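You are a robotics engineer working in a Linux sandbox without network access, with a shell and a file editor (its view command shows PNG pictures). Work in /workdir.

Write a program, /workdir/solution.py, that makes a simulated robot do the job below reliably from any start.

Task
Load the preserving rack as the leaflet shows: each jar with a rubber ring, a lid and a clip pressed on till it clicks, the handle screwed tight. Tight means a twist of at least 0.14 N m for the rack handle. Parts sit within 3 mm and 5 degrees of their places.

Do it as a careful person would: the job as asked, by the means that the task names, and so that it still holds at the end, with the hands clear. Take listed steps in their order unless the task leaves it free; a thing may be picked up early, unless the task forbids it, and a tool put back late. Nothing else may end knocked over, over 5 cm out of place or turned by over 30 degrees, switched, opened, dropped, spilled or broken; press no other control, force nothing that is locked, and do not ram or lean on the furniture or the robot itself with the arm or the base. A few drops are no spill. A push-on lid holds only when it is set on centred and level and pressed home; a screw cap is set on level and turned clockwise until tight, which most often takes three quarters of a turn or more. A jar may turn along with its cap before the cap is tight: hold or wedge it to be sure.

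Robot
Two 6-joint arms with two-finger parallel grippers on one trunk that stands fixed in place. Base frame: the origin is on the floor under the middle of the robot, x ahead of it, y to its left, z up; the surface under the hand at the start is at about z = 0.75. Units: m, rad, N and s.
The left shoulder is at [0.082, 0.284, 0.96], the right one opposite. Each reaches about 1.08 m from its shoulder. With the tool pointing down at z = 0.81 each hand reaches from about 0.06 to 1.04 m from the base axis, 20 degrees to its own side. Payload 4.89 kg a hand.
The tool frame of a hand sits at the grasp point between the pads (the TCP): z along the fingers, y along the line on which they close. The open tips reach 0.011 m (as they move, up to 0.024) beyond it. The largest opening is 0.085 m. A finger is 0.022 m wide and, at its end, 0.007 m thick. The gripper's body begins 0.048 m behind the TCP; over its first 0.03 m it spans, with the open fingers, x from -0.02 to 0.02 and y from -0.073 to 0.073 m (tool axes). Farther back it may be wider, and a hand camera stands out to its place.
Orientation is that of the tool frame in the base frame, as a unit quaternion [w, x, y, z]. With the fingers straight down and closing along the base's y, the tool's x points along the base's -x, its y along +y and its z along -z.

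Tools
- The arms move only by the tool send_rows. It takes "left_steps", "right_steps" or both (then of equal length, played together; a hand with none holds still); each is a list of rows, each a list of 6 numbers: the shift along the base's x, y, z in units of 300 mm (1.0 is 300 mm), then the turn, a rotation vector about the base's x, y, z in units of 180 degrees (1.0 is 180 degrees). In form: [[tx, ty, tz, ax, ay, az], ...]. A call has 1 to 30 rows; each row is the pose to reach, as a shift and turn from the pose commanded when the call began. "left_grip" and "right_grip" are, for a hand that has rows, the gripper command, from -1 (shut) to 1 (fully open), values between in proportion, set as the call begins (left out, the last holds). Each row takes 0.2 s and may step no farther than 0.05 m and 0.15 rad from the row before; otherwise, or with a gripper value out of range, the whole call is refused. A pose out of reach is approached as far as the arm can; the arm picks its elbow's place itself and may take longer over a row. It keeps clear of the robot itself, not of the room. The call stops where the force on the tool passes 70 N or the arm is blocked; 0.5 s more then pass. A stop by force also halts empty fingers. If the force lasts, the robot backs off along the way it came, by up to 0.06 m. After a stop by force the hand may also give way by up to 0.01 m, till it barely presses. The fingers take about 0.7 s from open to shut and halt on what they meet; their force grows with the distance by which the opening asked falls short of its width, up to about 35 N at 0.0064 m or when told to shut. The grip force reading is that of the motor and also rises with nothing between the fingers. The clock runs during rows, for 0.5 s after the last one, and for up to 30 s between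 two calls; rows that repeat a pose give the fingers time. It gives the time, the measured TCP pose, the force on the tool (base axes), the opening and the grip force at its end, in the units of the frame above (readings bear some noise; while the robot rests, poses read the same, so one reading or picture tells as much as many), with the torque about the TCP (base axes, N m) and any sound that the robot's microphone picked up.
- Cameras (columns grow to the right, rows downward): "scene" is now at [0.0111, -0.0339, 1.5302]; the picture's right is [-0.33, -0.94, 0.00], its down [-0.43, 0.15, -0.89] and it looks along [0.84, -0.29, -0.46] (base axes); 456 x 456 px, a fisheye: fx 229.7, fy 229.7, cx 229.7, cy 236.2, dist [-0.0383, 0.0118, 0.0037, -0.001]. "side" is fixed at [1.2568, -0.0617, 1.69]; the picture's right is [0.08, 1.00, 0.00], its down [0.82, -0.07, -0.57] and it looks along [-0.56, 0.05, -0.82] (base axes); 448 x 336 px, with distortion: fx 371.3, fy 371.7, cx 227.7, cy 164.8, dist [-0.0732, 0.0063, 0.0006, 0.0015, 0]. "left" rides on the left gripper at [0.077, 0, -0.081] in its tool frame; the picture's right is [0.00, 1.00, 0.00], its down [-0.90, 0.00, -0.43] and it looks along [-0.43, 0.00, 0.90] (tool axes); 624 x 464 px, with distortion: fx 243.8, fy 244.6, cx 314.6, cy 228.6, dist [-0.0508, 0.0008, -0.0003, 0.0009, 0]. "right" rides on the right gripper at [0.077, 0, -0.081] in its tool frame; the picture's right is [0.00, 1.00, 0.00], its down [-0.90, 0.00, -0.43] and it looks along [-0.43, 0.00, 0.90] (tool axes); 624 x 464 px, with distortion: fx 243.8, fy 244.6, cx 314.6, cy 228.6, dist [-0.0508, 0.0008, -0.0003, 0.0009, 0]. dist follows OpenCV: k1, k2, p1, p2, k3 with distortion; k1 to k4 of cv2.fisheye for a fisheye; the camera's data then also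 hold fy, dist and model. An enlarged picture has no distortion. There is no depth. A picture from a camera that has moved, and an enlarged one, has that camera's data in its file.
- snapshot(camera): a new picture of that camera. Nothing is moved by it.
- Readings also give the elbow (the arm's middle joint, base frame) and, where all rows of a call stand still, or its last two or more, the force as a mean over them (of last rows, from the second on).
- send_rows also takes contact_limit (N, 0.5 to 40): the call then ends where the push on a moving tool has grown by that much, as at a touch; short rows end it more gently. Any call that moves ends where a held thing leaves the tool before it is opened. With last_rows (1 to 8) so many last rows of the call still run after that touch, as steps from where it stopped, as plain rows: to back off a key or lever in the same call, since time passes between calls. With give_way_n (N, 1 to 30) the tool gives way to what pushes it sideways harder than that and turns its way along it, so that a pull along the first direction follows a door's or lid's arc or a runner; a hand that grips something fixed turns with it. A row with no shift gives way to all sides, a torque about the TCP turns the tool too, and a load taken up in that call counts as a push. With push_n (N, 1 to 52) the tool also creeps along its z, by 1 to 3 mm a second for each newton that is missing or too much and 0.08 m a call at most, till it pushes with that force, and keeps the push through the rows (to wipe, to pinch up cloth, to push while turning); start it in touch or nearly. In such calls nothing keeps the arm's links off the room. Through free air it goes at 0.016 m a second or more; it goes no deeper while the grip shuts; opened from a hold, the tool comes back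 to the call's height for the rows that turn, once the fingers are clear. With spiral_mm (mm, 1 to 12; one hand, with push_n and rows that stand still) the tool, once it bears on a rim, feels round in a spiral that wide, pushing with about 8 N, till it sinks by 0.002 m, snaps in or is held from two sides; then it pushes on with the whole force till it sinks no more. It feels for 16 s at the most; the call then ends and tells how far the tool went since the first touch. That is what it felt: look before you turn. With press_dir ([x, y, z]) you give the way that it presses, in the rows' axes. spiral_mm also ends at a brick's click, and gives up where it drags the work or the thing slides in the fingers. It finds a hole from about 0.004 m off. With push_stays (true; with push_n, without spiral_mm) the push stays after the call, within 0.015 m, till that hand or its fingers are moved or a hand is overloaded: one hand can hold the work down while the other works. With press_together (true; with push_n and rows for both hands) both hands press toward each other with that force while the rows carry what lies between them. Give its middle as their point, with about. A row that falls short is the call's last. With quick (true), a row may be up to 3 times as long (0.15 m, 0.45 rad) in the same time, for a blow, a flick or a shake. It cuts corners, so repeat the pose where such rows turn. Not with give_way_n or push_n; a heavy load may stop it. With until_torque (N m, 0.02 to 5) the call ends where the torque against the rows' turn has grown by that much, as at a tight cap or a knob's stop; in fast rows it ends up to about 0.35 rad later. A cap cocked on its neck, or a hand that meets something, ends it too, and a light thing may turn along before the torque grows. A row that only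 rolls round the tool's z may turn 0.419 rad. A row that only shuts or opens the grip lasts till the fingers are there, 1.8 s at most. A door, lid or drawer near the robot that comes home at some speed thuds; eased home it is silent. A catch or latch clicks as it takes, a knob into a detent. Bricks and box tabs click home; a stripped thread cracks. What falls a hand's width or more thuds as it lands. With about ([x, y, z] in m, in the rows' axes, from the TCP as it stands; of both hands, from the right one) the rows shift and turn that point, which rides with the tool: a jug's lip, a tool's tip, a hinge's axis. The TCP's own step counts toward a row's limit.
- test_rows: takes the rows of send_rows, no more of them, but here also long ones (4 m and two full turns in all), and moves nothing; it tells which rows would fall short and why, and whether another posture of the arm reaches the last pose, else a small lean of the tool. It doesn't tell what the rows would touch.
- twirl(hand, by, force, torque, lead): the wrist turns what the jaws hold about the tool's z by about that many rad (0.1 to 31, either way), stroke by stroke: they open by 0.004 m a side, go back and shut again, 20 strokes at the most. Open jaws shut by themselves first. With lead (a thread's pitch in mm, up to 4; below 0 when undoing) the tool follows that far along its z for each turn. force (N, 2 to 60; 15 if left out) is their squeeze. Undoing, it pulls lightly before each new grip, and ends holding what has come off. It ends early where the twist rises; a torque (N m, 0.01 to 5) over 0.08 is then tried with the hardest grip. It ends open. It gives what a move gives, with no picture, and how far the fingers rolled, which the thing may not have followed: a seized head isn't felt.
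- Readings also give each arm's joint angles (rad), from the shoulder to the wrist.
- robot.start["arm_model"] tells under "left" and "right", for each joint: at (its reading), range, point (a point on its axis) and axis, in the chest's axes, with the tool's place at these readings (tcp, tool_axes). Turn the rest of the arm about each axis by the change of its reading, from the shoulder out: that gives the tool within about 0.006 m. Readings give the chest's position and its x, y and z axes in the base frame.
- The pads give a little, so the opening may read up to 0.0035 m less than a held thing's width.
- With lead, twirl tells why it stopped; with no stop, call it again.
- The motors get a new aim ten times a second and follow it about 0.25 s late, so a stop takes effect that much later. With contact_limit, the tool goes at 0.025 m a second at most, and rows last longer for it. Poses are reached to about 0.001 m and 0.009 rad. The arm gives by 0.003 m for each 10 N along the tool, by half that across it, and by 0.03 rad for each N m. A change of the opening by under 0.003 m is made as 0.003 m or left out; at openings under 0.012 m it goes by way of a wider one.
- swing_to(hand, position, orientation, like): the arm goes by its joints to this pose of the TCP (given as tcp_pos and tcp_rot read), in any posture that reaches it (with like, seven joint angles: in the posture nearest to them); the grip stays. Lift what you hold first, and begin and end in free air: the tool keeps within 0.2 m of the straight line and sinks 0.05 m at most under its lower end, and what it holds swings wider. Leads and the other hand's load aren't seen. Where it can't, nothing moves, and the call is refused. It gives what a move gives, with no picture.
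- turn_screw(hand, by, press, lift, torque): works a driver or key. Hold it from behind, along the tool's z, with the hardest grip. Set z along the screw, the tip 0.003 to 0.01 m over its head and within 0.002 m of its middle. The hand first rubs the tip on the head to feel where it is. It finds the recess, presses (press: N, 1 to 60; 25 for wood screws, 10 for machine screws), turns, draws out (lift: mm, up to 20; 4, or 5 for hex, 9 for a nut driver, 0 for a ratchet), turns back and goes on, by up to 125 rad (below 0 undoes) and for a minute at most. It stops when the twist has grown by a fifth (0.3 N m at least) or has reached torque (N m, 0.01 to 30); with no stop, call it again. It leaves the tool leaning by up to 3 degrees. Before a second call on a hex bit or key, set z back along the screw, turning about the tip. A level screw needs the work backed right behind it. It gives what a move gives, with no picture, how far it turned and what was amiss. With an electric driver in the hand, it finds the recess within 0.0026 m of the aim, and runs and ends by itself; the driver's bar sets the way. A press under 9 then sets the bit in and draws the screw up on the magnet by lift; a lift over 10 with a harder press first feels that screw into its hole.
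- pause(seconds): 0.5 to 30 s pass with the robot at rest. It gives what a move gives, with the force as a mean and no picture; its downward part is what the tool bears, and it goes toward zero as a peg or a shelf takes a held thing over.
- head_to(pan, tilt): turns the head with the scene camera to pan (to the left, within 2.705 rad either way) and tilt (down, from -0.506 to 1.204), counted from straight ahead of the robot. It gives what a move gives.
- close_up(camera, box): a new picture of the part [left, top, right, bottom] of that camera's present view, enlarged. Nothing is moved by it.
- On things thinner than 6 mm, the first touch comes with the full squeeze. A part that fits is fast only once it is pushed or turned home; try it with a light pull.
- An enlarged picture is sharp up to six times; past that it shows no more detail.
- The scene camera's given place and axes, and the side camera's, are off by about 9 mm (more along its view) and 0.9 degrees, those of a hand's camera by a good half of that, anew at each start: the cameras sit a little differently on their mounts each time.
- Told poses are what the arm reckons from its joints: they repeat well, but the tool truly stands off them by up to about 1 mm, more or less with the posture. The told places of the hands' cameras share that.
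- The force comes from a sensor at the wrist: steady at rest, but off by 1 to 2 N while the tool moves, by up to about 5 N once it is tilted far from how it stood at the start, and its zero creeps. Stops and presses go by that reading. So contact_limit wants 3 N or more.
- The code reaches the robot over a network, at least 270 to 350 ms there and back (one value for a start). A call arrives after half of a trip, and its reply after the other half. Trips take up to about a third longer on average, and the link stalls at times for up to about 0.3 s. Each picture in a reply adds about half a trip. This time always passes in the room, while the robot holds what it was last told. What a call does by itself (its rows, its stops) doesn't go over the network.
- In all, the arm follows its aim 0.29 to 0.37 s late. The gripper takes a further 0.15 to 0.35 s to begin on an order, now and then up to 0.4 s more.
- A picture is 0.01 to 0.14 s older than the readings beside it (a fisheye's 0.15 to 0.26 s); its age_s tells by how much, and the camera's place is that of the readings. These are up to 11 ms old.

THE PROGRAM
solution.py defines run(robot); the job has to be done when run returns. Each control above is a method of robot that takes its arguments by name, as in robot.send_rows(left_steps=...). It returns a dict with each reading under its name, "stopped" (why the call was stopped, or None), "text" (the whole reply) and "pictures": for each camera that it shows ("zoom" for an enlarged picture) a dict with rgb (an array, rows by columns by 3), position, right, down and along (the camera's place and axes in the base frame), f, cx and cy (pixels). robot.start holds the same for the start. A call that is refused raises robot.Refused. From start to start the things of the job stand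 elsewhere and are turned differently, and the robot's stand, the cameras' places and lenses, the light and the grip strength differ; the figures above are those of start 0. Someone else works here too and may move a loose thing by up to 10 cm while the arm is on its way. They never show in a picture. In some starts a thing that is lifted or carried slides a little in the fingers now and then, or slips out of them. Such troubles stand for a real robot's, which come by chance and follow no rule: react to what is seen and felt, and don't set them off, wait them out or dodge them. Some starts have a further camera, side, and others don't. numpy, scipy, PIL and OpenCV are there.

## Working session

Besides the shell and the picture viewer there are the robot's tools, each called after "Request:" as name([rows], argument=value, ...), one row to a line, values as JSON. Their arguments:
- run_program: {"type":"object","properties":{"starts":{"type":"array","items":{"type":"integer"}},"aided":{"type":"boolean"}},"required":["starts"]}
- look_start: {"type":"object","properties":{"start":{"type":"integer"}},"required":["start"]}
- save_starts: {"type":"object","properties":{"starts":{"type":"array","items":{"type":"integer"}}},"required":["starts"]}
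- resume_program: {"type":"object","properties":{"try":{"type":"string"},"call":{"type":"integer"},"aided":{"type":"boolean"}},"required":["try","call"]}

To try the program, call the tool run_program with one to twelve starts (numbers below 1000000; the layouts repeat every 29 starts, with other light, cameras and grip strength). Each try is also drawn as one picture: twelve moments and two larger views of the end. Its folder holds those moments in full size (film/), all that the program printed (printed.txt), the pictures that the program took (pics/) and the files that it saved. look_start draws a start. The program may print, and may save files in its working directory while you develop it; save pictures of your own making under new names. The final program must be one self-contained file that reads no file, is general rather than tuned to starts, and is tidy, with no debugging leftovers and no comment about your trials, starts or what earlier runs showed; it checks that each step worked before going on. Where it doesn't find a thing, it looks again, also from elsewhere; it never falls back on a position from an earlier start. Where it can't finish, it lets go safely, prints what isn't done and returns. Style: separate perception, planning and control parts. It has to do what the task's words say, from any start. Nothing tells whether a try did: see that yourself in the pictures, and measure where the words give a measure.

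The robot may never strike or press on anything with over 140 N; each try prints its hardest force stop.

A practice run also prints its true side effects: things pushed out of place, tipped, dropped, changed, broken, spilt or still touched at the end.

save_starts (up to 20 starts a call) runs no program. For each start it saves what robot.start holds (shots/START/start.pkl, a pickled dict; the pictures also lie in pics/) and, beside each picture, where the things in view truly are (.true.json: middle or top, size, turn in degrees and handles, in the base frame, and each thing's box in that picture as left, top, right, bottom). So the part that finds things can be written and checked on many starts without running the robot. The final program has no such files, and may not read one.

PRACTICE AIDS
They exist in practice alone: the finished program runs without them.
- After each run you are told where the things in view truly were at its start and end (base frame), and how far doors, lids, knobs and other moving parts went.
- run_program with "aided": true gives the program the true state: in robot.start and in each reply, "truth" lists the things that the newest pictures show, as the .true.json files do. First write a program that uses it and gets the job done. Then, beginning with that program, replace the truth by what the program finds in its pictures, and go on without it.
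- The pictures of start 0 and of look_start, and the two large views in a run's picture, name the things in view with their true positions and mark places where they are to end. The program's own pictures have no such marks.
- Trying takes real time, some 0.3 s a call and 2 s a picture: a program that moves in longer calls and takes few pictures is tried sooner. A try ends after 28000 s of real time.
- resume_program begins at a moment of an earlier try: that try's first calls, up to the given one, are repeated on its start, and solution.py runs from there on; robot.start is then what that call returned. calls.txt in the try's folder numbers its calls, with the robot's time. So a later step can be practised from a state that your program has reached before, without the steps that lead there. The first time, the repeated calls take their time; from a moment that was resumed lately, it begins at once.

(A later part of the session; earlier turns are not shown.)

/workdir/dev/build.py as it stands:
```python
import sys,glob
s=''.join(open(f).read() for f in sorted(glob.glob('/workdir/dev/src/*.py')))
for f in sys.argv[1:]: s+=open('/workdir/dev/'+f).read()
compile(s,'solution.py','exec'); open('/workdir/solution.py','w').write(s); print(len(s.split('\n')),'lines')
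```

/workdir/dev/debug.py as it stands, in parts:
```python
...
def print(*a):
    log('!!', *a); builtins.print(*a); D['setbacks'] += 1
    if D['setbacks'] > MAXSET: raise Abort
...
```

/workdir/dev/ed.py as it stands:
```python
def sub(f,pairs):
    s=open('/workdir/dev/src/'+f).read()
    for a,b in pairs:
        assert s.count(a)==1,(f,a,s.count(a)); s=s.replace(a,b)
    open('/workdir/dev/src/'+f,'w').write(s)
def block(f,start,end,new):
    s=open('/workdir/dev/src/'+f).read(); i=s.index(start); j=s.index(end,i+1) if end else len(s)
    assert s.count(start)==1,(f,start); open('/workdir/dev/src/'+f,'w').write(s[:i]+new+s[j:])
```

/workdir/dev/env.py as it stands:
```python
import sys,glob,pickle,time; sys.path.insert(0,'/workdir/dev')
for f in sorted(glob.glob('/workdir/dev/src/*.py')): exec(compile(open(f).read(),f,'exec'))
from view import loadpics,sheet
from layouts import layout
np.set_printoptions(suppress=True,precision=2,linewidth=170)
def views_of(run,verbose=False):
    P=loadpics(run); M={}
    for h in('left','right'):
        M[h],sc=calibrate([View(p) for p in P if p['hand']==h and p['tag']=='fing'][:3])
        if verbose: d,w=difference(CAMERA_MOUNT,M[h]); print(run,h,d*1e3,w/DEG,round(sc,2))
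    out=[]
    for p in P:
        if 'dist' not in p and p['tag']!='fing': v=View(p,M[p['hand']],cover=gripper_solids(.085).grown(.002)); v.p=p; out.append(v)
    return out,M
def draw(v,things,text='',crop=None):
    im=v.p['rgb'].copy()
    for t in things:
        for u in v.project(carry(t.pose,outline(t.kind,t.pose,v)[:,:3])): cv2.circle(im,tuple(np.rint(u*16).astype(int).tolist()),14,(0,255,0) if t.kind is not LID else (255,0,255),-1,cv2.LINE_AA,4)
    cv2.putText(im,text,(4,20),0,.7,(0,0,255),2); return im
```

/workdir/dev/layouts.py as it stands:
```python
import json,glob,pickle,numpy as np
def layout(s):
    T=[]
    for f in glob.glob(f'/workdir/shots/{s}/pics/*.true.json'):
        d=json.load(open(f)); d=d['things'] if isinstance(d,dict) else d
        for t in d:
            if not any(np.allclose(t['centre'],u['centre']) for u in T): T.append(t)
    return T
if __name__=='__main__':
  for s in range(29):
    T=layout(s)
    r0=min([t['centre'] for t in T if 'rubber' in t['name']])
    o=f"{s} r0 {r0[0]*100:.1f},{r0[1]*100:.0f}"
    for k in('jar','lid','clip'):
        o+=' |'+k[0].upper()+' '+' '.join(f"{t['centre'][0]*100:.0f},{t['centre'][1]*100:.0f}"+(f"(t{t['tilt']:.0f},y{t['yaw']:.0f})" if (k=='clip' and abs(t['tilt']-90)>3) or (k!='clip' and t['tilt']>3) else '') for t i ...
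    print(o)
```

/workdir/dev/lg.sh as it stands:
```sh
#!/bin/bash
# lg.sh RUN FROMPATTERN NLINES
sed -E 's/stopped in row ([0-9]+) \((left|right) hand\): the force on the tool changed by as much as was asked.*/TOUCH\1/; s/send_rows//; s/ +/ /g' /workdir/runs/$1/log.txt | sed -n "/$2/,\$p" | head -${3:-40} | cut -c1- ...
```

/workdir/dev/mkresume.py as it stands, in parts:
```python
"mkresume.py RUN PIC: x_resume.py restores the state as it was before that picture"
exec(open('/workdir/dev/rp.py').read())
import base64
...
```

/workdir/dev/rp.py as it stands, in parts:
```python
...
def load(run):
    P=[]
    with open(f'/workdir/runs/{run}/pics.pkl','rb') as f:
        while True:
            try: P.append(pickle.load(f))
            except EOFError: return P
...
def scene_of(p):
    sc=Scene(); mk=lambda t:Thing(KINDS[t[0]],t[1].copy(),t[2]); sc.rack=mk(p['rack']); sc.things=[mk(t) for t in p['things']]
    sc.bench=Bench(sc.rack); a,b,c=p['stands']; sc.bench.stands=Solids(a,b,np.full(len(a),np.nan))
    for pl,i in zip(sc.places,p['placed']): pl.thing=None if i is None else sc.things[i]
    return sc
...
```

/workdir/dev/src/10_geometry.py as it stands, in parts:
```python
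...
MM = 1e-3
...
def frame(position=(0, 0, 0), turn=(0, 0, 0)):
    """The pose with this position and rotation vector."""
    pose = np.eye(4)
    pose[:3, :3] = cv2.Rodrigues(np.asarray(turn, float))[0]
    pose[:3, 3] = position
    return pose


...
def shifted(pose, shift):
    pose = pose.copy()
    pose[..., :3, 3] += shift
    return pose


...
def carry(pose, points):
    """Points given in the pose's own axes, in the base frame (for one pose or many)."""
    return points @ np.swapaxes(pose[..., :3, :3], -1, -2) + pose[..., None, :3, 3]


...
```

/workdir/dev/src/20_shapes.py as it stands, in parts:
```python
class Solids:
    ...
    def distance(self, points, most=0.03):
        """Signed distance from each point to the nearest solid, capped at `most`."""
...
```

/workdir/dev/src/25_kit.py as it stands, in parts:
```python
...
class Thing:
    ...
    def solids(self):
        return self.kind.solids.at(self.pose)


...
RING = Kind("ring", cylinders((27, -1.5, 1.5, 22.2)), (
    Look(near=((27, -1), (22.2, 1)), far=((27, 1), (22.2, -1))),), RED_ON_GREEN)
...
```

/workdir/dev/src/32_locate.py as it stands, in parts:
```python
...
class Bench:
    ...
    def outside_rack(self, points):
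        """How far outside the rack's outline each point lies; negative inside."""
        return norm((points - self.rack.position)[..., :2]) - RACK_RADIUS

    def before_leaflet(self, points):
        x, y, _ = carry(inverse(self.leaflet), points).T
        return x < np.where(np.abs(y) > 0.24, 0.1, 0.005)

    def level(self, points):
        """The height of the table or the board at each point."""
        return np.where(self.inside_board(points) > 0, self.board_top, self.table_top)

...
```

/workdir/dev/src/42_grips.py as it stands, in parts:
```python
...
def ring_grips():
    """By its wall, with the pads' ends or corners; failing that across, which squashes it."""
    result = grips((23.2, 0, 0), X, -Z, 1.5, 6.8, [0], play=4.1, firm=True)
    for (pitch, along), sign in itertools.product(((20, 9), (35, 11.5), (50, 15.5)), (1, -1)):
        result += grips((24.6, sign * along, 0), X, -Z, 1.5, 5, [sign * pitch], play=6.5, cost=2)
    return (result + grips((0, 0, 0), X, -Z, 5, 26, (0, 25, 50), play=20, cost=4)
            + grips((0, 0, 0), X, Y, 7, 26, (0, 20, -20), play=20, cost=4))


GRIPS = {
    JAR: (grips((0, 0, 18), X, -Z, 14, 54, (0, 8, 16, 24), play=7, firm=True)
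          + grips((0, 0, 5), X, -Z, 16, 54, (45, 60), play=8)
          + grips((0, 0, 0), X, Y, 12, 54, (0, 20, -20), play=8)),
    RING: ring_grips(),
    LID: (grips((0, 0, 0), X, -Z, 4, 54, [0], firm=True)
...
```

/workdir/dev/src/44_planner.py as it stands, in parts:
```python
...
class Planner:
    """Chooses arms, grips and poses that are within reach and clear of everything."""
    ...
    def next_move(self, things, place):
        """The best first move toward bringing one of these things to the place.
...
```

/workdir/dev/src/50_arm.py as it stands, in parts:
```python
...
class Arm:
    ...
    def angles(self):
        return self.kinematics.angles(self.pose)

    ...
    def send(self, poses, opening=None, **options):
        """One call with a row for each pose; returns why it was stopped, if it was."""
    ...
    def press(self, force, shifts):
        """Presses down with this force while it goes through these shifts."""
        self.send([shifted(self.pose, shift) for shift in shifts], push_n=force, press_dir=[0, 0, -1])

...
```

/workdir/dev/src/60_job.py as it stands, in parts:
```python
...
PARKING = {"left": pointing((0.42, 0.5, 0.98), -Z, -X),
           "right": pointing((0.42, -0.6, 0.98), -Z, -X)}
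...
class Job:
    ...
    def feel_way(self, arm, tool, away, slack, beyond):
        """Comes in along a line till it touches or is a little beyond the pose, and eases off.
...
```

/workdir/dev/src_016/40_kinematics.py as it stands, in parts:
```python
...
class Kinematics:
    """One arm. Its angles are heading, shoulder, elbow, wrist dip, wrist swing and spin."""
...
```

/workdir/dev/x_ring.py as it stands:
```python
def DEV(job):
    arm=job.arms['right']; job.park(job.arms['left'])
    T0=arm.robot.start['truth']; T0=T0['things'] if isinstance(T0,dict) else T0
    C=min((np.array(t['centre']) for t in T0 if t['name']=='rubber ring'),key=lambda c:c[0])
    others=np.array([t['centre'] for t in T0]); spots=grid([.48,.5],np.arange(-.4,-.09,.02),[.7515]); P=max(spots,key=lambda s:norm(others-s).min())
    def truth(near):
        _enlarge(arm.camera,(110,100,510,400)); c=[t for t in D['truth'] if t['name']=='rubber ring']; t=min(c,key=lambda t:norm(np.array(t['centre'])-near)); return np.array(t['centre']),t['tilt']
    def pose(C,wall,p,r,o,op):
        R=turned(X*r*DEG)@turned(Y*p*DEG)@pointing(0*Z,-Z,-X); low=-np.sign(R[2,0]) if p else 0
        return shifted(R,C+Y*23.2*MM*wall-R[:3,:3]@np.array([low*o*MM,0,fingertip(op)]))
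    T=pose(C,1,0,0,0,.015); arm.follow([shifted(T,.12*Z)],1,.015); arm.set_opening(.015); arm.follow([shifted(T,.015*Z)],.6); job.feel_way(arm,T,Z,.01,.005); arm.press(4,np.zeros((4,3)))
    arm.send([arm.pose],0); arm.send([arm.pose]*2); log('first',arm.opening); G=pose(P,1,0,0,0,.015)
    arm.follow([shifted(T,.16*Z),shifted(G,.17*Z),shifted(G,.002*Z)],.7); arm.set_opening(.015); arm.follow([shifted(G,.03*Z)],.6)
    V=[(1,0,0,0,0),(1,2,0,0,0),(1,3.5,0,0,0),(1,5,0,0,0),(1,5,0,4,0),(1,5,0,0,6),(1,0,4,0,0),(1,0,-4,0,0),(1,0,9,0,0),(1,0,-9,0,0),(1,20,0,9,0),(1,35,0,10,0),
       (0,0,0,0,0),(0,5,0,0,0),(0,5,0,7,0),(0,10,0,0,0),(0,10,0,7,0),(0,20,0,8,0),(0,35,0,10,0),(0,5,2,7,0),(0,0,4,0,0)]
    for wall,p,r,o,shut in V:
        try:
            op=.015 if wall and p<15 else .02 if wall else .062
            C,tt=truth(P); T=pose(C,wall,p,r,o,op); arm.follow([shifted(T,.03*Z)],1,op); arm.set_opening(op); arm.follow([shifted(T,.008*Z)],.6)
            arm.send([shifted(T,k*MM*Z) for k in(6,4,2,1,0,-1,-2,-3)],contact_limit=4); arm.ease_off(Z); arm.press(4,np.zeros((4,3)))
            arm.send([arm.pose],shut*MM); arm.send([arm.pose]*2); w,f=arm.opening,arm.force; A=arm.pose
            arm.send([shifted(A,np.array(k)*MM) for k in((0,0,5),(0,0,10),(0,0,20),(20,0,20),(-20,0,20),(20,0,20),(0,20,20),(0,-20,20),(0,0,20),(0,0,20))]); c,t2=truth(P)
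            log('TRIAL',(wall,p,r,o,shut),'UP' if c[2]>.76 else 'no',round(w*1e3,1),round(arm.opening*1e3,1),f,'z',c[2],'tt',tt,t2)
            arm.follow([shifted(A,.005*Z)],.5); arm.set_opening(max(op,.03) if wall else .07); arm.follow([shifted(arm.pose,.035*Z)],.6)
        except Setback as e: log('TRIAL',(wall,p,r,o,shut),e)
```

```bash
cd /workdir/dev; ./lg.sh 025_start42 "." 70 200; cat rp.py; cat src/40_kinematics.py
```

```text
 635.0 again p1 True ring (591.5,-113.3,761.9) t24 s0.75 d[-0.4 -3. -0. ] r4.2 err[-0.5 -0.3 -0.1] tt24
 651.5 again p2 True ring (591.2,-113.5,761.6) t23 s0.73 d[-0.3 -0.2 -0.3] r4.0 err[-0.8 -0.5 -0.4] tt24
 651.5 MOVE ring 3 #9 wall27 right grip 5 (564.9,-97.0,778.2) t16 y72 to aside(540.0,40.0,774.1) t60 c14.7
 660.2 # 11 [565.7 -97. 777.5] F [0.2, 0.2, 1.0] w 0.0175 TOUCH18
 660.2 feel (564.9,-97.0,778.2) t16 y72 short -0.9 0.6N off [ 0.8 -0. ]
 662.0 # 12 4 [565.6 -97. 777.4] F [0.3, -0.2, 3.1] w 0.0175
 665.4 hold True 4.7
 674.8 held p3 True s0.73 d[-0.7 0.5 0.9] r2.4 err[-1.1 -1.1 -0.3] tt3
 679.2 # 19 [517.1 39.4 776.4] F [-0.6, 0.7, 1.5] w 0.0047 TOUCH7
 679.2 feel (517.1,39.8,775.4) t21 y88 short 1.0 1.5N off [-0. -0.4]
 694.2 again p4 True ring (541.0,40.5,751.5) t0 s0.78 d[ 0.9 0.8 -1.1] r179.9 err[-0. 0.5 0.5] tt0
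 694.2 MOVE ring 3 #25 wall74 left grip 0 (541.0,63.7,774.5) t0 y180 to place c-0.7
 702.0 # 27 [541.1 63.5 774.6] F [0.5, 0.7, 1.0] w 0.0152 TOUCH18
 702.0 feel (541.0,63.7,774.5) t0 y180 short 0.1 0.8N off [ 0.1 -0.2]
 703.9 # 28 4 [541.1 63.5 774.6] F [-0.3, 1.1, 5.3] w 0.0152
 707.4 hold True 7.3
 723.4 held p5 True s0.78 d[-0.6 -0.3 1.5] r2.7 err[-0.4 -0.1 1.7] tt0
 723.4 mark p6 True d[1. 0.3 0. ] r0.0 err[-0. 0.1 0. ] tt0
 728.3 # 37 [786.9 -11.2 876.3] F [0.6, 0.9, 1.1] w 0.0073 TOUCH7
 728.3 feel (786.7,-11.2,874.2) t1 y177 short 2.1 1.6N off [ 0.2 -0. ]
 734.6 seated p7 s0.68 d[-0.4 0.1 0. ] t0.0 err[0.5 0.2 0.5] tt0
 734.6 !! ring 4: the fingers can't get at a ring
 739.5 watch p8 d[0. 0. 0.] r0.0
 752.3 survey p10 cpu1 ((-1, 1), True) 
 ring (954.4,-89.3,763.5) t0 s0.77
 752.3 !! ring 4: the fingers can't get at a ring
 758.1 watch p11 d[0. 0. 0.] r0.0
 761.2 survey p13 cpu2 ((-1, 1), True)
 768.7 survey p15 cpu2 ((-0.29, 0.08), True)
 775.0 survey p16 cpu0 ((-1.0, -0.25), True)
 783.8 survey p17 cpu0 ((0.04, 1.0), True)
 783.8 !! ring 4: no ring is in sight
 790.0 watch p18 d[0. 0. 0.] r0.0
 801.2 survey p20 cpu1 ((-0.29, 0.08), True) 
 ring (953.1,-89.4,763.5) t0 s0.78
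 801.2 !! ring 4: the fingers can't get at a ring
 809.0 watch p21 d[0. 0. 0.] r0.0
 812.1 survey p23 cpu1 ((-1, 1), True) 
 ring (954.4,-89.4,763.5) t0 s0.77
 812.1 !! ring 4: the fingers can't get at a ring
 818.2 watch p24 d[0. 0. 0.] r0.0
 821.4 survey p27 cpu2 ((-1, 1), True)
 829.6 survey p29 cpu2 ((-0.29, 0.08), True)
 835.9 survey p31 cpu0 ((-1.0, -0.25), True)
 845.2 survey p32 cpu0 ((0.04, 1.0), True)
 845.2 !! ring 4: no ring is in sight
 851.4 watch p33 d[0. 0. 0.] r0.0
 862.7 survey p35 cpu1 ((-0.29, 0.08), True) 
 ring (953.1,-89.3,763.5) t0 s0.78
 862.7 !! ring 4: the fingers can't get at a ring
 870.4 watch p36 d[0. 0. 0.] r0.0
 873.7 survey p38 cpu1 ((-1, 1), True) 
 ring (954.2,-89.7,763.5) t0 s0.75
 873.7 !! ring 4: the fingers can't get at a ring
 879.8 watch p39 d[0. 0. 0.] r0.0
 883.0 survey p42 cpu2 ((-1, 1), True)
 891.3 survey p44 cpu3 ((-0.29, 0.08), True)
 898.0 survey p46 cpu0 ((-1.0, -0.25), True)
 907.4 survey p47 cpu0 ((0.04, 1.0), True)
 907.4 !! ring 4: no ring is in sight
 913.6 watch p48 d[0. 0. 0.] r0.0
 913.6 ABORT
"replay of stored pictures"
exec(open('/workdir/dev/env.py').read())
from sv import judge
KINDS={k.name:k for k in(JAR,RING,LID,CLIP,HANDLE,RACK)}
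def load(run):
    P=[]
    with open(f'/workdir/runs/{run}/pics.pkl','rb') as f:
        while True:
            try: P.append(pickle.load(f))
            except EOFError: return P
def mkview(p):
    p=dict(p,rgb=cv2.imdecode(p['jpg'],1)); v=View(p,p['mount'],gripper_solids(p['opening']+MM)); v.p=p; return v
class FakeArm: pass
class FakeCam(Camera):
    def __init__(s,ps):
        s.ps=ps; s.arm=FakeArm(); s.arm.pose=ps[0]['tcp']; s.arm.opening=ps[0]['opening']; s.mount=ps[0]['mount']; s.white=ps[0]['white']; s.views=[mkview(p) for p in ps]; s.n=0
    def view(s,l): return s.views[0]
    def look(s,point,radius):
        s.n+=1; V=s.views[1:] or s.views
        return min(V,key=lambda v:np.abs((v.project(point)-v.size/2)/v.size).max())
def scene_of(p):
    sc=Scene(); mk=lambda t:Thing(KINDS[t[0]],t[1].copy(),t[2]); sc.rack=mk(p['rack']); sc.things=[mk(t) for t in p['things']]
    sc.bench=Bench(sc.rack); a,b,c=p['stands']; sc.bench.stands=Solids(a,b,np.full(len(a),np.nan))
    for pl,i in zip(sc.places,p['placed']): pl.thing=None if i is None else sc.things[i]
    return sc
def stations(P):
    G=[]
    for p in P:
        if p['tag']=='survey':
            if tuple(p['limits'])==Camera.OVERVIEW_BOX: G.append([])
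            G[-1].append(p)
    return G
def resurvey(run,thorough=False):
    sc=Scene(); cams=[]
    for g in stations(load(run))[:3]:
        c=FakeCam(g); z=g[0]['subject']; z=z[1] if len(z)==3 else z; c.survey(sc,[JAR,HANDLE,RING,LID,CLIP],z,thorough); cams.append(c)
    print('looks',[c.n for c in cams])
    judge(int(run.split('start')[1]),[(t.kind.name,t.position*1e3,t.tilt/DEG,t.score) for t in sc.things]); return sc,cams
def hintsheet(c,kind):
    v=c.views[0]; im=(v.p['rgb']*.5+hint(kind,v,c.white)[...,None]*127).astype(np.uint8); return im


# ======================================================================================
# Planning
# ======================================================================================
LEAST_BEND = 0.2        # of the elbow
MOST_SPIN = 2.9         # of the last joint


class Setback(Exception):
    """A step did not go as planned; it may be tried again."""


class Kinematics:
    """One arm. Its angles are heading, shoulder, elbow, wrist dip, wrist swing and spin."""

    UPPER, FORE, WRIST, TOOL, OFFSET = 0.425, 0.3922, 0.0997, 0.2420, 0.1333

    def __init__(self, shoulder):
        self.base = np.asarray(shoulder, float)
        self.offset = -np.sign(self.base[1]) * self.OFFSET

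    @staticmethod
    def _plane(heading):
        c, s, zero = np.cos(heading), np.sin(heading), 0 * heading
        return np.stack([c, s, zero], -1), np.stack([-s, c, zero], -1)

    def angles(self, poses):
        """The angles for one tool pose or many; the elbow's is NaN out of reach."""
        x, z = poses[..., :3, 0], poses[..., :3, 2]
        wrist = poses[..., :3, 3] - self.TOOL * z - self.base
        with np.errstate(invalid="ignore"):
            heading = (np.arctan2(wrist[..., 1], wrist[..., 0])
                       - np.arcsin(self.offset / norm(wrist[..., :2])))
            out, side = self._plane(heading)
            link = unit(np.cross(z, side))
            end = wrist - self.WRIST * link
            reach, height = dot(end, out), end[..., 2]
            elbow = np.arccos((reach ** 2 + height ** 2 - self.UPPER ** 2 - self.FORE ** 2)
                              / (2 * self.UPPER * self.FORE))
        shoulder = np.arctan2(reach, height) - np.arctan2(
            self.FORE * np.sin(elbow), self.UPPER + self.FORE * np.cos(elbow))
        dip = np.arctan2(-link[..., 2], dot(link, out))
        swing = np.arcsin(np.clip(dot(z, side), -1, 1))
        spin = np.arctan2(dot(np.cross(x, link), z), -dot(link, x))
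        return np.stack([heading, shoulder, elbow, dip, swing, spin], -1)

    def chain(self, angles):
        """The tool pose for these angles, and where the elbow and the wrist joints are."""
        heading, shoulder, elbow, dip, swing, spin = np.moveaxis(angles, -1, 0)[..., None]
        out, side = self._plane(heading[..., 0])
        knee = self.base + self.UPPER * (np.sin(shoulder) * out + np.cos(shoulder) * Z)
        end = knee + self.FORE * (np.sin(shoulder + elbow) * out + np.cos(shoulder + elbow) * Z)
        link = np.cos(dip) * out - np.sin(dip) * Z
        wrist = end + self.offset * side + self.WRIST * link
        z = np.cos(swing) * np.cross(side, link) + np.sin(swing) * side
        x = -np.cos(spin) * link + np.sin(spin) * np.cross(link, z)
        poses = np.zeros(angles.shape[:-1] + (4, 4))
        poses[..., :3, :] = np.stack([x, np.cross(z, x), z, wrist + self.TOOL * z], -1)
        poses[..., 3, 3] = 1
        return poses, np.stack([knee, end, end + self.offset * side, wrist], -2)

    def within_reach(self, pose, lever=0.0):
        """The pose, leant toward the shoulder as far as it takes to reach it.

        It leans about the point that lies `lever` beyond the TCP."""
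        if self.angles(pose)[2] >= LEAST_BEND:
            return pose
        pivot = pose @ frame(lever * Z)
        leans = np.arange(0, 45, 0.2)[:, None] * DEG * unit(np.cross(pivot[:3, 3] - self.base, Z))
        poses = np.tile(pivot, (len(leans), 1, 1))
        poses[:, :3, :3] = Rotation.from_rotvec(leans).as_matrix() @ pivot[:3, :3]
        poses = poses @ frame(-lever * Z)
        reached = self.angles(poses)[:, 2] >= LEAST_BEND
        if not reached.any():
            raise Setback("the place is out of reach")
        return poses[reached.argmax()]
```

```bash
cd /workdir/dev; export OMP_NUM_THREADS=1; python3 - <<'EOF'
s=open('x_ring.py').read()
i=s.index("    V=["); j=s.index("    for wall,p,r,o,shut in V")
s=s[:i]+"    V=[(1,p,0,o,0) for p,o in((5,7),(5,10),(8,4),(8,7),(8,10),(12,4),(12,7),(12,10),(15,6),(15,9),(20,6),(20,12),(35,7),(35,13),(50,11),(8,12),(12,12))]\n"+s[j:]
s=s.replace("op=.015 if wall and p<15 else .02 if wall else .062","op=.018").replace("Y*23.2*MM","Y*(24.6 if o else 23.2)*MM")
open('x_ring.py','w').write(s)
EOF
python3 build.py debug.py x_ring.py
```

```text
2297 lines
```

Request:
run_program(starts=[42], aided=true)

```text
start 42: the program ran to its end; ended at 19 s after 9 calls; force stops 0; side effects: none; picture: runs/026_start42/film.png
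truly, at the start (base frame, m): plum jar middle [0.581, -0.038, 0.792], turned -51.0 degrees; rubber ring middle [0.675, -0.25, 0.77], turned -90.0 degrees; glass lid middle [0.649, -0.323, 0.768], turned -163.0 degrees; plum jar middle [0.755, 0.085, 0.804], turned -90.0 degrees; rubber ring middle [0.755, -0.25, 0.77], turned -90.0 degrees; glass lid middle [0.793, -0.337, 0.768], turned 45.0 degrees; plum jar middle [0.835, 0.085, 0.804], turned -90.0 degrees; rubber ring middle [0.835, -0.25, 0.77], turned -90.0 degrees; glass lid middle [0.802, -0.426, 0.767], turned 162.0 degrees; plum jar middle [0.915, 0.085, 0.804], turned -90.0 degrees; rubber ring middle [0.915, -0.25, 0.77], turned -90.0 degrees; glass lid middle [0.918, -0.359, 0.768], turned 98.0 degrees; spring clip middle [0.591, -0.137, 0.757], turned -112.0 degrees; spring clip middle [0.926, 0.243, 0.769], turned 2.0 degrees; spring clip middle [0.786, 0.188, 0.769], turned 51.0 degrees; spring clip middle [0.845, 0.241, 0.769], turned -80.0 degrees
truly, at the end (base frame, m): plum jar middle [0.581, -0.038, 0.792], turned -51.0 degrees; rubber ring middle [0.676, -0.243, 0.77], turned -90.0 degrees; glass lid middle [0.649, -0.323, 0.768], turned -163.0 degrees; plum jar middle [0.755, 0.085, 0.804], turned -90.0 degrees; rubber ring middle [0.755, -0.25, 0.77], turned -90.0 degrees; glass lid middle [0.793, -0.337, 0.768], turned 45.0 degrees; plum jar middle [0.835, 0.085, 0.804], turned -90.0 degrees; rubber ring middle [0.835, -0.25, 0.77], turned -90.0 degrees; glass lid middle [0.802, -0.426, 0.767], turned 162.0 degrees; plum jar middle [0.915, 0.085, 0.804], turned -90.0 degrees; rubber ring middle [0.915, -0.25, 0.77], turned -90.0 degrees; glass lid middle [0.918, -0.359, 0.768],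 turned 98.0 degrees; spring clip middle [0.591, -0.137, 0.757], turned -112.0 degrees; spring clip middle [0.926, 0.243, 0.769], turned 2.0 degrees; spring clip middle [0.786, 0.188, 0.769], turned 51.0 degrees; spring clip middle [0.845, 0.241, 0.769], turned -80.0 degrees
.7); arm.set_opening(.015); arm.follow([shifted(G,.03*Z)],.6)
    ~~~~~~~~~~^^^^^^^^^^^^^^^^^^^^^^^^^^^^^^^^^^^^^^^^^^^^^^^^^^^^^^^^^^
  File "solution.py", line 1724, in follow
    raise Setback(f"the {self.side} arm was stopped on its way")
<run_path>.Setback: the right arm was stopped on its way

missing ['jar 1', 'jar 2', 'jar 3', 'jar 4', 'ring 1', 'ring 2', 'ring 3', 'ring 4', 'lid 1', 'lid 2', 'lid 3', 'lid 4', 'clip 1', 'clip 2', 'clip 3', 'clip 4', 'handle'] cpu 0 wall 28 pics 0 calls 9
```

```bash
cd /workdir; grep TRIAL runs/026_start42/log.txt
```

```text
(no output)
```

```bash
cd /workdir; cat runs/026_start42/log.txt | cut -c1-220; head -12 runs/024_start42/log.txt | cut -c1-200; cat runs/026_start42/calls.txt | cut -c1-200
```

```text
   9.6     # 4 send_rows   [ 675.4 -227.2  793.2] F [0.4, 0.0, 0.4] w 0.0147 stopped in row 7 (right hand): the force on the tool changed by as much as was asked; the commanded pose now l
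   9.6   feel (675.0,-226.8,794.5) t0 y180 short -1.3 0.4N off [ 0.4 -0.4]
  11.4     # 5 send_rows 4  [ 675.4 -227.1  793.2] F [-0.7, -0.1, 4.5] w 0.0147
  14.5 first 0.0067
  16.7     # 8 send_rows   [ 672.4 -227.7  947.7] F [-0.1, -0.2, -0.2] w 0.0 stopped in row 6 (right hand): the held thing left the tool; the commanded pose is now the measured one
  18.6 Traceback (most recent call last):
  File "solution.py", line 2265, in run
    DEV(job)
    ~~~^^^^^
  File "solution.py", line 2285, in DEV
    arm.follow([shifted(T,.16*Z),shifted(G,.17*Z),shifted(G,.002*Z)],.7); arm.set_opening(.015); arm.follow([shifted(G,.03*Z)],.6)
    ~~~~~~~~~~^^^^^^^^^^^^^^^^^^^^^^^^^^^^^^^^^^^^^^^^^^^^^^^^^^^^^^^^^^
  File "solution.py", line 1724, in follow
    raise Setback(f"the {self.side} arm was stopped on its way")
<run_path>.Setback: the right arm was stopped on its way

   9.6     # 4 send_rows   [ 675.4 -227.2  793.2] F [0.4, 0.0, 0.4] w 0.0147 stopped in row 7 (right hand): the force on the tool changed by as much as was asked; the commanded pose now l
   9.6   feel (675.0,-226.8,794.5) t0 y180 short -1.3 0.4N off [ 0.4 -0.4]
  11.4     # 5 send_rows 4  [ 675.4 -227.1  793.2] F [-1.0, 0.1, 4.5] w 0.0147
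  14.5 first 0.0067
  29.2     # 14 send_rows   [ 479.8 -376.5  774.4] F [0.0, -0.1, 0.1] w 0.0147 stopped in row 8 (right hand): the force on the tool changed by as much as was asked; the commanded pose now l
  31.0     # 15 send_rows 4  [ 479.8 -376.5  774.3] F [-1.2, -0.3, 5.4] w 0.0147
  37.3 TRIAL (1, 0, 0, 0, 0) UP 6.7 6.7 [-0.3  1.   5.1] z 0.77 tt 0 0
  49.5     # 26 send_rows   [ 481.1 -377.   774.6] F [0.3, 0.2, 0.6] w 0.0147 stopped in row 8 (right hand): the force on the tool changed by as much as was asked; the commanded pose now l
  51.4     # 27 send_rows 4  [ 481.  -377.   774.5] F [-1.3, 0.4, 5.5] w 0.0147
  57.5 TRIAL (1, 2, 0, 0, 0) UP 6.7 6.7 [-0.5  1.   5.7] z 0.771 tt 0 2
  68.8     # 38 send_rows   [ 482.6 -376.7  774.9] F [0.2, 0.3, 0.5] w 0.0147 stopped in row 7 (right hand): the force on the tool changed by as much as was asked; the commanded pose now l
  70.7     # 39 send_rows 4  [ 482.6 -376.7  774.8] F [-1.6, 0.2, 5.2] w 0.0147
1 2.7 s send_rows
2 4.8 s send_rows
3 7.1 s send_rows
4 9.6 s send_rows
5 11.4 s send_rows
6 13.1 s send_rows
7 14.5 s send_rows
8 16.7 s send_rows
9 18.6 s send_rows
```

```bash
cd /workdir/dev; export OMP_NUM_THREADS=1; python3 - <<'EOF'
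s=open('x_ring.py').read()
s=s.replace("job.feel_way(arm,T,Z,.01,.005); arm.press(4,np.zeros((4,3)))\n    arm.send([arm.pose],0)","job.feel_way(arm,T,Z,.004,.004); arm.send([shifted(arm.pose,Y*.007*k) for k in(.3,.7,1,1)]); job.feel_way(arm,shifted(T,Y*.007),Z,.004,.004)\n    arm.send([arm.pose],0)")
s=s.replace("shifted(G,.002*Z)","shifted(G,.006*Z)")
open('x_ring.py','w').write(s)
EOF
python3 build.py debug.py x_ring.py
```

```text
2297 lines
```

Request:
run_program(starts=[42], aided=true)

```text
start 42: the program ran to its end; ended at 367 s after 217 calls; force stops 1, the hardest at 70 N; side effects: none; picture: runs/027_start42/film.png
truly, at the start (base frame, m): plum jar middle [0.581, -0.038, 0.792], turned -51.0 degrees; rubber ring middle [0.675, -0.25, 0.77], turned -90.0 degrees; glass lid middle [0.649, -0.323, 0.768], turned -163.0 degrees; plum jar middle [0.755, 0.085, 0.804], turned -90.0 degrees; rubber ring middle [0.755, -0.25, 0.77], turned -90.0 degrees; glass lid middle [0.793, -0.337, 0.768], turned 45.0 degrees; plum jar middle [0.835, 0.085, 0.804], turned -90.0 degrees; rubber ring middle [0.835, -0.25, 0.77], turned -90.0 degrees; glass lid middle [0.802, -0.426, 0.767], turned 162.0 degrees; plum jar middle [0.915, 0.085, 0.804], turned -90.0 degrees; rubber ring middle [0.915, -0.25, 0.77], turned -90.0 degrees; glass lid middle [0.918, -0.359, 0.768], turned 98.0 degrees; spring clip middle [0.591, -0.137, 0.757], turned -112.0 degrees; spring clip middle [0.926, 0.243, 0.769], turned 2.0 degrees; spring clip middle [0.786, 0.188, 0.769], turned 51.0 degrees; spring clip middle [0.845, 0.241, 0.769], turned -80.0 degrees
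truly, at the end (base frame, m): plum jar middle [0.581, -0.038, 0.792], turned -51.0 degrees; rubber ring middle [0.492, -0.385, 0.751], turned -76.0 degrees; glass lid middle [0.649, -0.323, 0.768], turned -163.0 degrees; plum jar middle [0.755, 0.085, 0.804], turned -90.0 degrees; rubber ring middle [0.755, -0.25, 0.77], turned -90.0 degrees; glass lid middle [0.793, -0.337, 0.768], turned 45.0 degrees; plum jar middle [0.835, 0.085, 0.804], turned -90.0 degrees; rubber ring middle [0.835, -0.25, 0.77], turned -90.0 degrees; glass lid middle [0.802, -0.426, 0.767], turned 162.0 degrees; plum jar middle [0.915, 0.085, 0.804], turned -90.0 degrees; rubber ring middle [0.915, -0.25, 0.77], turned -90.0 degrees; glass lid middle [0.918, -0.359, 0.768], turned 98.0 degrees; spring clip middle [0.591, -0.137, 0.757], turned -112.0 degrees; spring clip middle [0.926, 0.243, 0.769], turned 2.0 degrees; spring clip middle [0.786, 0.188, 0.769], turned 51.0 degrees; spring clip middle [0.845, 0.241, 0.769], turned -80.0 degrees
missing ['jar 1', 'jar 2', 'jar 3', 'jar 4', 'ring 1', 'ring 2', 'ring 3', 'ring 4', 'lid 1', 'lid 2', 'lid 3', 'lid 4', 'clip 1', 'clip 2', 'clip 3', 'clip 4', 'handle'] cpu 1 wall 399 pics 34 calls 217
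```

```bash
cd /workdir; head -7 runs/027_start42/log.txt | cut -c1-150; grep TRIAL runs/027_start42/log.txt
```

```text
   9.8     # 4 send_rows   [ 674.8 -226.5  793.1] F [0.0, 0.0, 0.7] w 0.0147 stopped in row 8 (right hand): the force on the tool changed by as much a
   9.8   feel (675.0,-226.8,794.5) t0 y180 short -1.4 0.5N off [-0.2  0.3]
  14.1   feel (675.0,-219.8,794.5) t0 y180 short -3.8 0.5N off [0.2 0. ]
  17.2 first 0.0067
  31.9     # 15 send_rows   [ 476.5 -374.3  775. ] F [0.1, 0.2, 0.5] w 0.018 stopped in row 8 (right hand): the force on the tool changed by as much a
  33.8     # 16 send_rows 4  [ 476.4 -374.3  775. ] F [-0.5, -0.1, 2.9] w 0.018
  39.1     # 19 send_rows   [ 482.1 -373.8  793. ] F [0.1, 0.2, -0.5] w 0.0 stopped in row 4 (right hand): the held thing left the tool; the commanded
  39.1 TRIAL (1, 5, 0, 7, 0) no 0.0 0.0 [-1.6  1.3  8.8] z 0.751 tt 0 0
  57.0 TRIAL (1, 5, 0, 10, 0) no 0.0 0.0 [-1.5  0.4  7.3] z 0.751 tt 0 0
  77.1 TRIAL (1, 8, 0, 4, 0) no 3.2 0.0 [-0.1  0.3 -0.8] z 0.751 tt 0 0
  97.6 TRIAL (1, 8, 0, 7, 0) UP 4.0 4.0 [-0.7 -1.2  4.3] z 0.769 tt 0 0
 115.8 TRIAL (1, 8, 0, 10, 0) no 0.0 0.0 [-0.4  0.9  8.1] z 0.751 tt 0 0
 135.9 TRIAL (1, 12, 0, 4, 0) UP 4.5 4.5 [-0.4 -0.9  4.5] z 0.77 tt 0 1
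 155.4 TRIAL (1, 12, 0, 7, 0) UP 4.5 4.5 [ 0.1 -0.7  2.2] z 0.771 tt 0 0
 175.3 TRIAL (1, 12, 0, 10, 0) UP 4.0 4.0 [-1.7 -0.5  6. ] z 0.77 tt 0 0
 195.2 TRIAL (1, 15, 0, 6, 0) UP 4.0 4.0 [-0.1  1.3  4.8] z 0.77 tt 0 0
 215.6 TRIAL (1, 15, 0, 9, 0) UP 4.0 4.0 [-0.7  0.2  5.3] z 0.77 tt 0 0
 236.0 TRIAL (1, 20, 0, 6, 0) UP 4.0 4.0 [-0.8  1.7  4.5] z 0.77 tt 0 0
 256.9 TRIAL (1, 20, 0, 12, 0) UP 4.0 4.0 [0.1 0.6 1.6] z 0.77 tt 0 0
 276.8 TRIAL (1, 35, 0, 7, 0) UP 4.0 4.0 [0.9 0.1 4.1] z 0.77 tt 0 0
 299.6 TRIAL (1, 35, 0, 13, 0) UP 4.0 4.0 [-0.6 -0.4  4.4] z 0.77 tt 0 0
 320.3 TRIAL (1, 50, 0, 11, 0) UP 4.0 4.0 [1.4 0.9 4.3] z 0.769 tt 0 0
 341.8 TRIAL (1, 8, 0, 12, 0) UP 3.2 3.2 [0.6 0.3 7.5] z 0.768 tt 0 0
 361.5 TRIAL (1, 12, 0, 12, 0) UP 4.0 4.0 [1.6 0.5 4.1] z 0.769 tt 0 0
```

```bash
cd /workdir; grep -v "changed by as much" runs/027_start42/log.txt | grep -B2 -A1 "stopped" | cut -c1-230; cd dev; export OMP_NUM_THREADS=1; cat > e_tmp.py <<'EOF'
from ed import *
sub('42_grips.py',[('''    for (pitch, along), sign in itertools.product(((20, 9), (35, 11.5), (50, 15.5)), (1, -1)):
''','''    corners = (12, 7), (22, 9), (35, 11.5), (50, 15.5)      # pitch, and shift along the wall
    for (pitch, along), sign in itertools.product(corners, (1, -1)):
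''')])
EOF
python3 e_tmp.py; cat env.py; cat > t2.py <<'EOF'
exec(open('/workdir/dev/rp.py').read())
p=[p for p in load('025_start42') if p['i']==10][0]; sc=scene_of(p)
class A:
    def __init__(s,side):
        s.side=side; s.kinematics=Kinematics((.06,.42*(1 if side=='left' else -1),.96)); s.pose=PARKING[side]; s.thing=None; s.angles=s.kinematics.angles(s.pose)
arms=[A('left'),A('right')]; pl=Planner(sc,arms)
ring=Thing(RING,frame((.954,-.089,.7635)),.8); sc.things.append(ring); place=[q for q in sc.places if q.ready and q.kind is RING][0]
print(sc.rack.position)
for y in np.arange(-.25,.11,.03):
    row=[]
    for x in np.arange(.9,1.0,.015):
        ring.pose=frame((x,y,0)); ring.pose[2,3]=(.767 if sc.bench.outside_rack(ring.position)<-.005 else sc.bench.level(ring.position))+.0015
        if sc.solids([ring]).distance(carry(ring.pose,RING.points)).min()<0 or not sc.bench.before_leaflet(ring.position+.02*X): row.append('  . '); continue
        m=pl.next_move([ring],place); row.append(' -- ' if m is None else f' {m.arm.side[0]}{GRIPS[RING].index(m.grip):<2}')
    print(f'{y:5.2f}',''.join(row))
EOF
time python3 t2.py
```

```text
  17.2 first 0.0067
  33.8     # 16 send_rows 4  [ 476.4 -374.3  775. ] F [-0.5, -0.1, 2.9] w 0.018
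  39.1     # 19 send_rows   [ 482.1 -373.8  793. ] F [0.1, 0.2, -0.5] w 0.0 stopped in row 4 (right hand): the held thing left the tool; the commanded pose is now the measured one
  39.1 TRIAL (1, 5, 0, 7, 0) no 0.0 0.0 [-1.6  1.3  8.8] z 0.751 tt 0 0
  52.1     # 28 send_rows 4  [ 470.2 -372.6  776.2] F [-1.0, 0.4, 5.1] w 0.018
  57.0     # 31 send_rows   [ 475.6 -372.6  794.3] F [-0.1, 0.1, -0.7] w 0.0 stopped in row 4 (right hand): the held thing left the tool; the commanded pose is now the measured one
  57.0 TRIAL (1, 5, 0, 10, 0) no 0.0 0.0 [-1.5  0.4  7.3] z 0.751 tt 0 0
  71.1     # 40 send_rows 4  [ 477.3 -372.3  775.4] F [-1.2, 0.3, 5.3] w 0.018
  72.8     # 41 send_rows   [ 477.4 -372.2  776.9] F [0.1, 0.2, -0.8] w 0.0032 stopped in row 1 (right hand): the force on the tool passed its limit at 70 N (the readings are from after the
  77.1     # 43 send_rows   [ 477.7 -372.4  797.3] F [0.0, 0.2, -0.5] w 0.0 stopped in row 10 (right hand): the held thing left the tool; the commanded pose is now the measured one
  77.1 TRIAL (1, 8, 0, 4, 0) no 3.2 0.0 [-0.1  0.3 -0.8] z 0.751 tt 0 0
--
  97.6 TRIAL (1, 8, 0, 7, 0) UP 4.0 4.0 [-0.7 -1.2  4.3] z 0.769 tt 0 0
 111.2     # 64 send_rows 4  [ 480.3 -368.8  775.5] F [-1.2, 0.1, 2.2] w 0.018
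 115.8     # 67 send_rows   [ 486.2 -369.1  793.7] F [0.1, -0.2, -0.9] w 0.0 stopped in row 4 (right hand): the held thing left the tool; the commanded pose is now the measured one
 115.8 TRIAL (1, 8, 0, 10, 0) no 0.0 0.0 [-0.4  0.9  8.1] z 0.751 tt 0 0
import sys,glob,pickle,time; sys.path.insert(0,'/workdir/dev')
for f in sorted(glob.glob('/workdir/dev/src/*.py')): exec(compile(open(f).read(),f,'exec'))
from view import loadpics,sheet
from layouts import layout
np.set_printoptions(suppress=True,precision=2,linewidth=170)
def views_of(run,verbose=False):
    P=loadpics(run); M={}
    for h in('left','right'):
        M[h],sc=calibrate([View(p) for p in P if p['hand']==h and p['tag']=='fing'][:3])
        if verbose: d,w=difference(CAMERA_MOUNT,M[h]); print(run,h,d*1e3,w/DEG,round(sc,2))
    out=[]
    for p in P:
        if 'dist' not in p and p['tag']!='fing': v=View(p,M[p['hand']],cover=gripper_solids(.085).grown(.002)); v.p=p; out.append(v)
    return out,M
def draw(v,things,text='',crop=None):
    im=v.p['rgb'].copy()
    for t in things:
        for u in v.project(carry(t.pose,outline(t.kind,t.pose,v)[:,:3])): cv2.circle(im,tuple(np.rint(u*16).astype(int).tolist()),14,(0,255,0) if t.kind is not LID else (255,0,255),-1,cv2.LINE_AA,4)
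    cv2.putText(im,text,(4,20),0,.7,(0,0,255),2); return im
[ 0.83 -0.08  0.77]
-0.25  r0  r0  r0  r0  r0   .   . 
-0.22  r0  r0  r0  r0  r0   .   . 
-0.19  r1  r1  r1  r1  r1   .   . 
-0.16  r10 r1  r1  r1  r1   .   . 
-0.13   .  r14 r0  r1  r2   .   . 
-0.10   .   .  r2  r4  r2   .   . 
-0.07   .   .  r5  r3  r2   .   . 
-0.04   .   .  --  r2  --   .   . 
-0.01  l17 l13 l5  l13 l9   .   . 
 0.02  l1  l5  l4  l4  l9   .   . 
 0.05  l0  l0  l4  l4  l4   .   . 
 0.08  l0  l0  l0  l4  l4   .   . 
real	0m8.803s
user	0m8.671s
sys	0m0.080s
```

```bash
cd /workdir/dev; export OMP_NUM_THREADS=1; rm -rf ../runs/*/pics; python3 build.py debug.py; df -h /workdir | tail -1
```

```text
2273 lines
/dev/vda        252G  2.9G   79G   4% /
```

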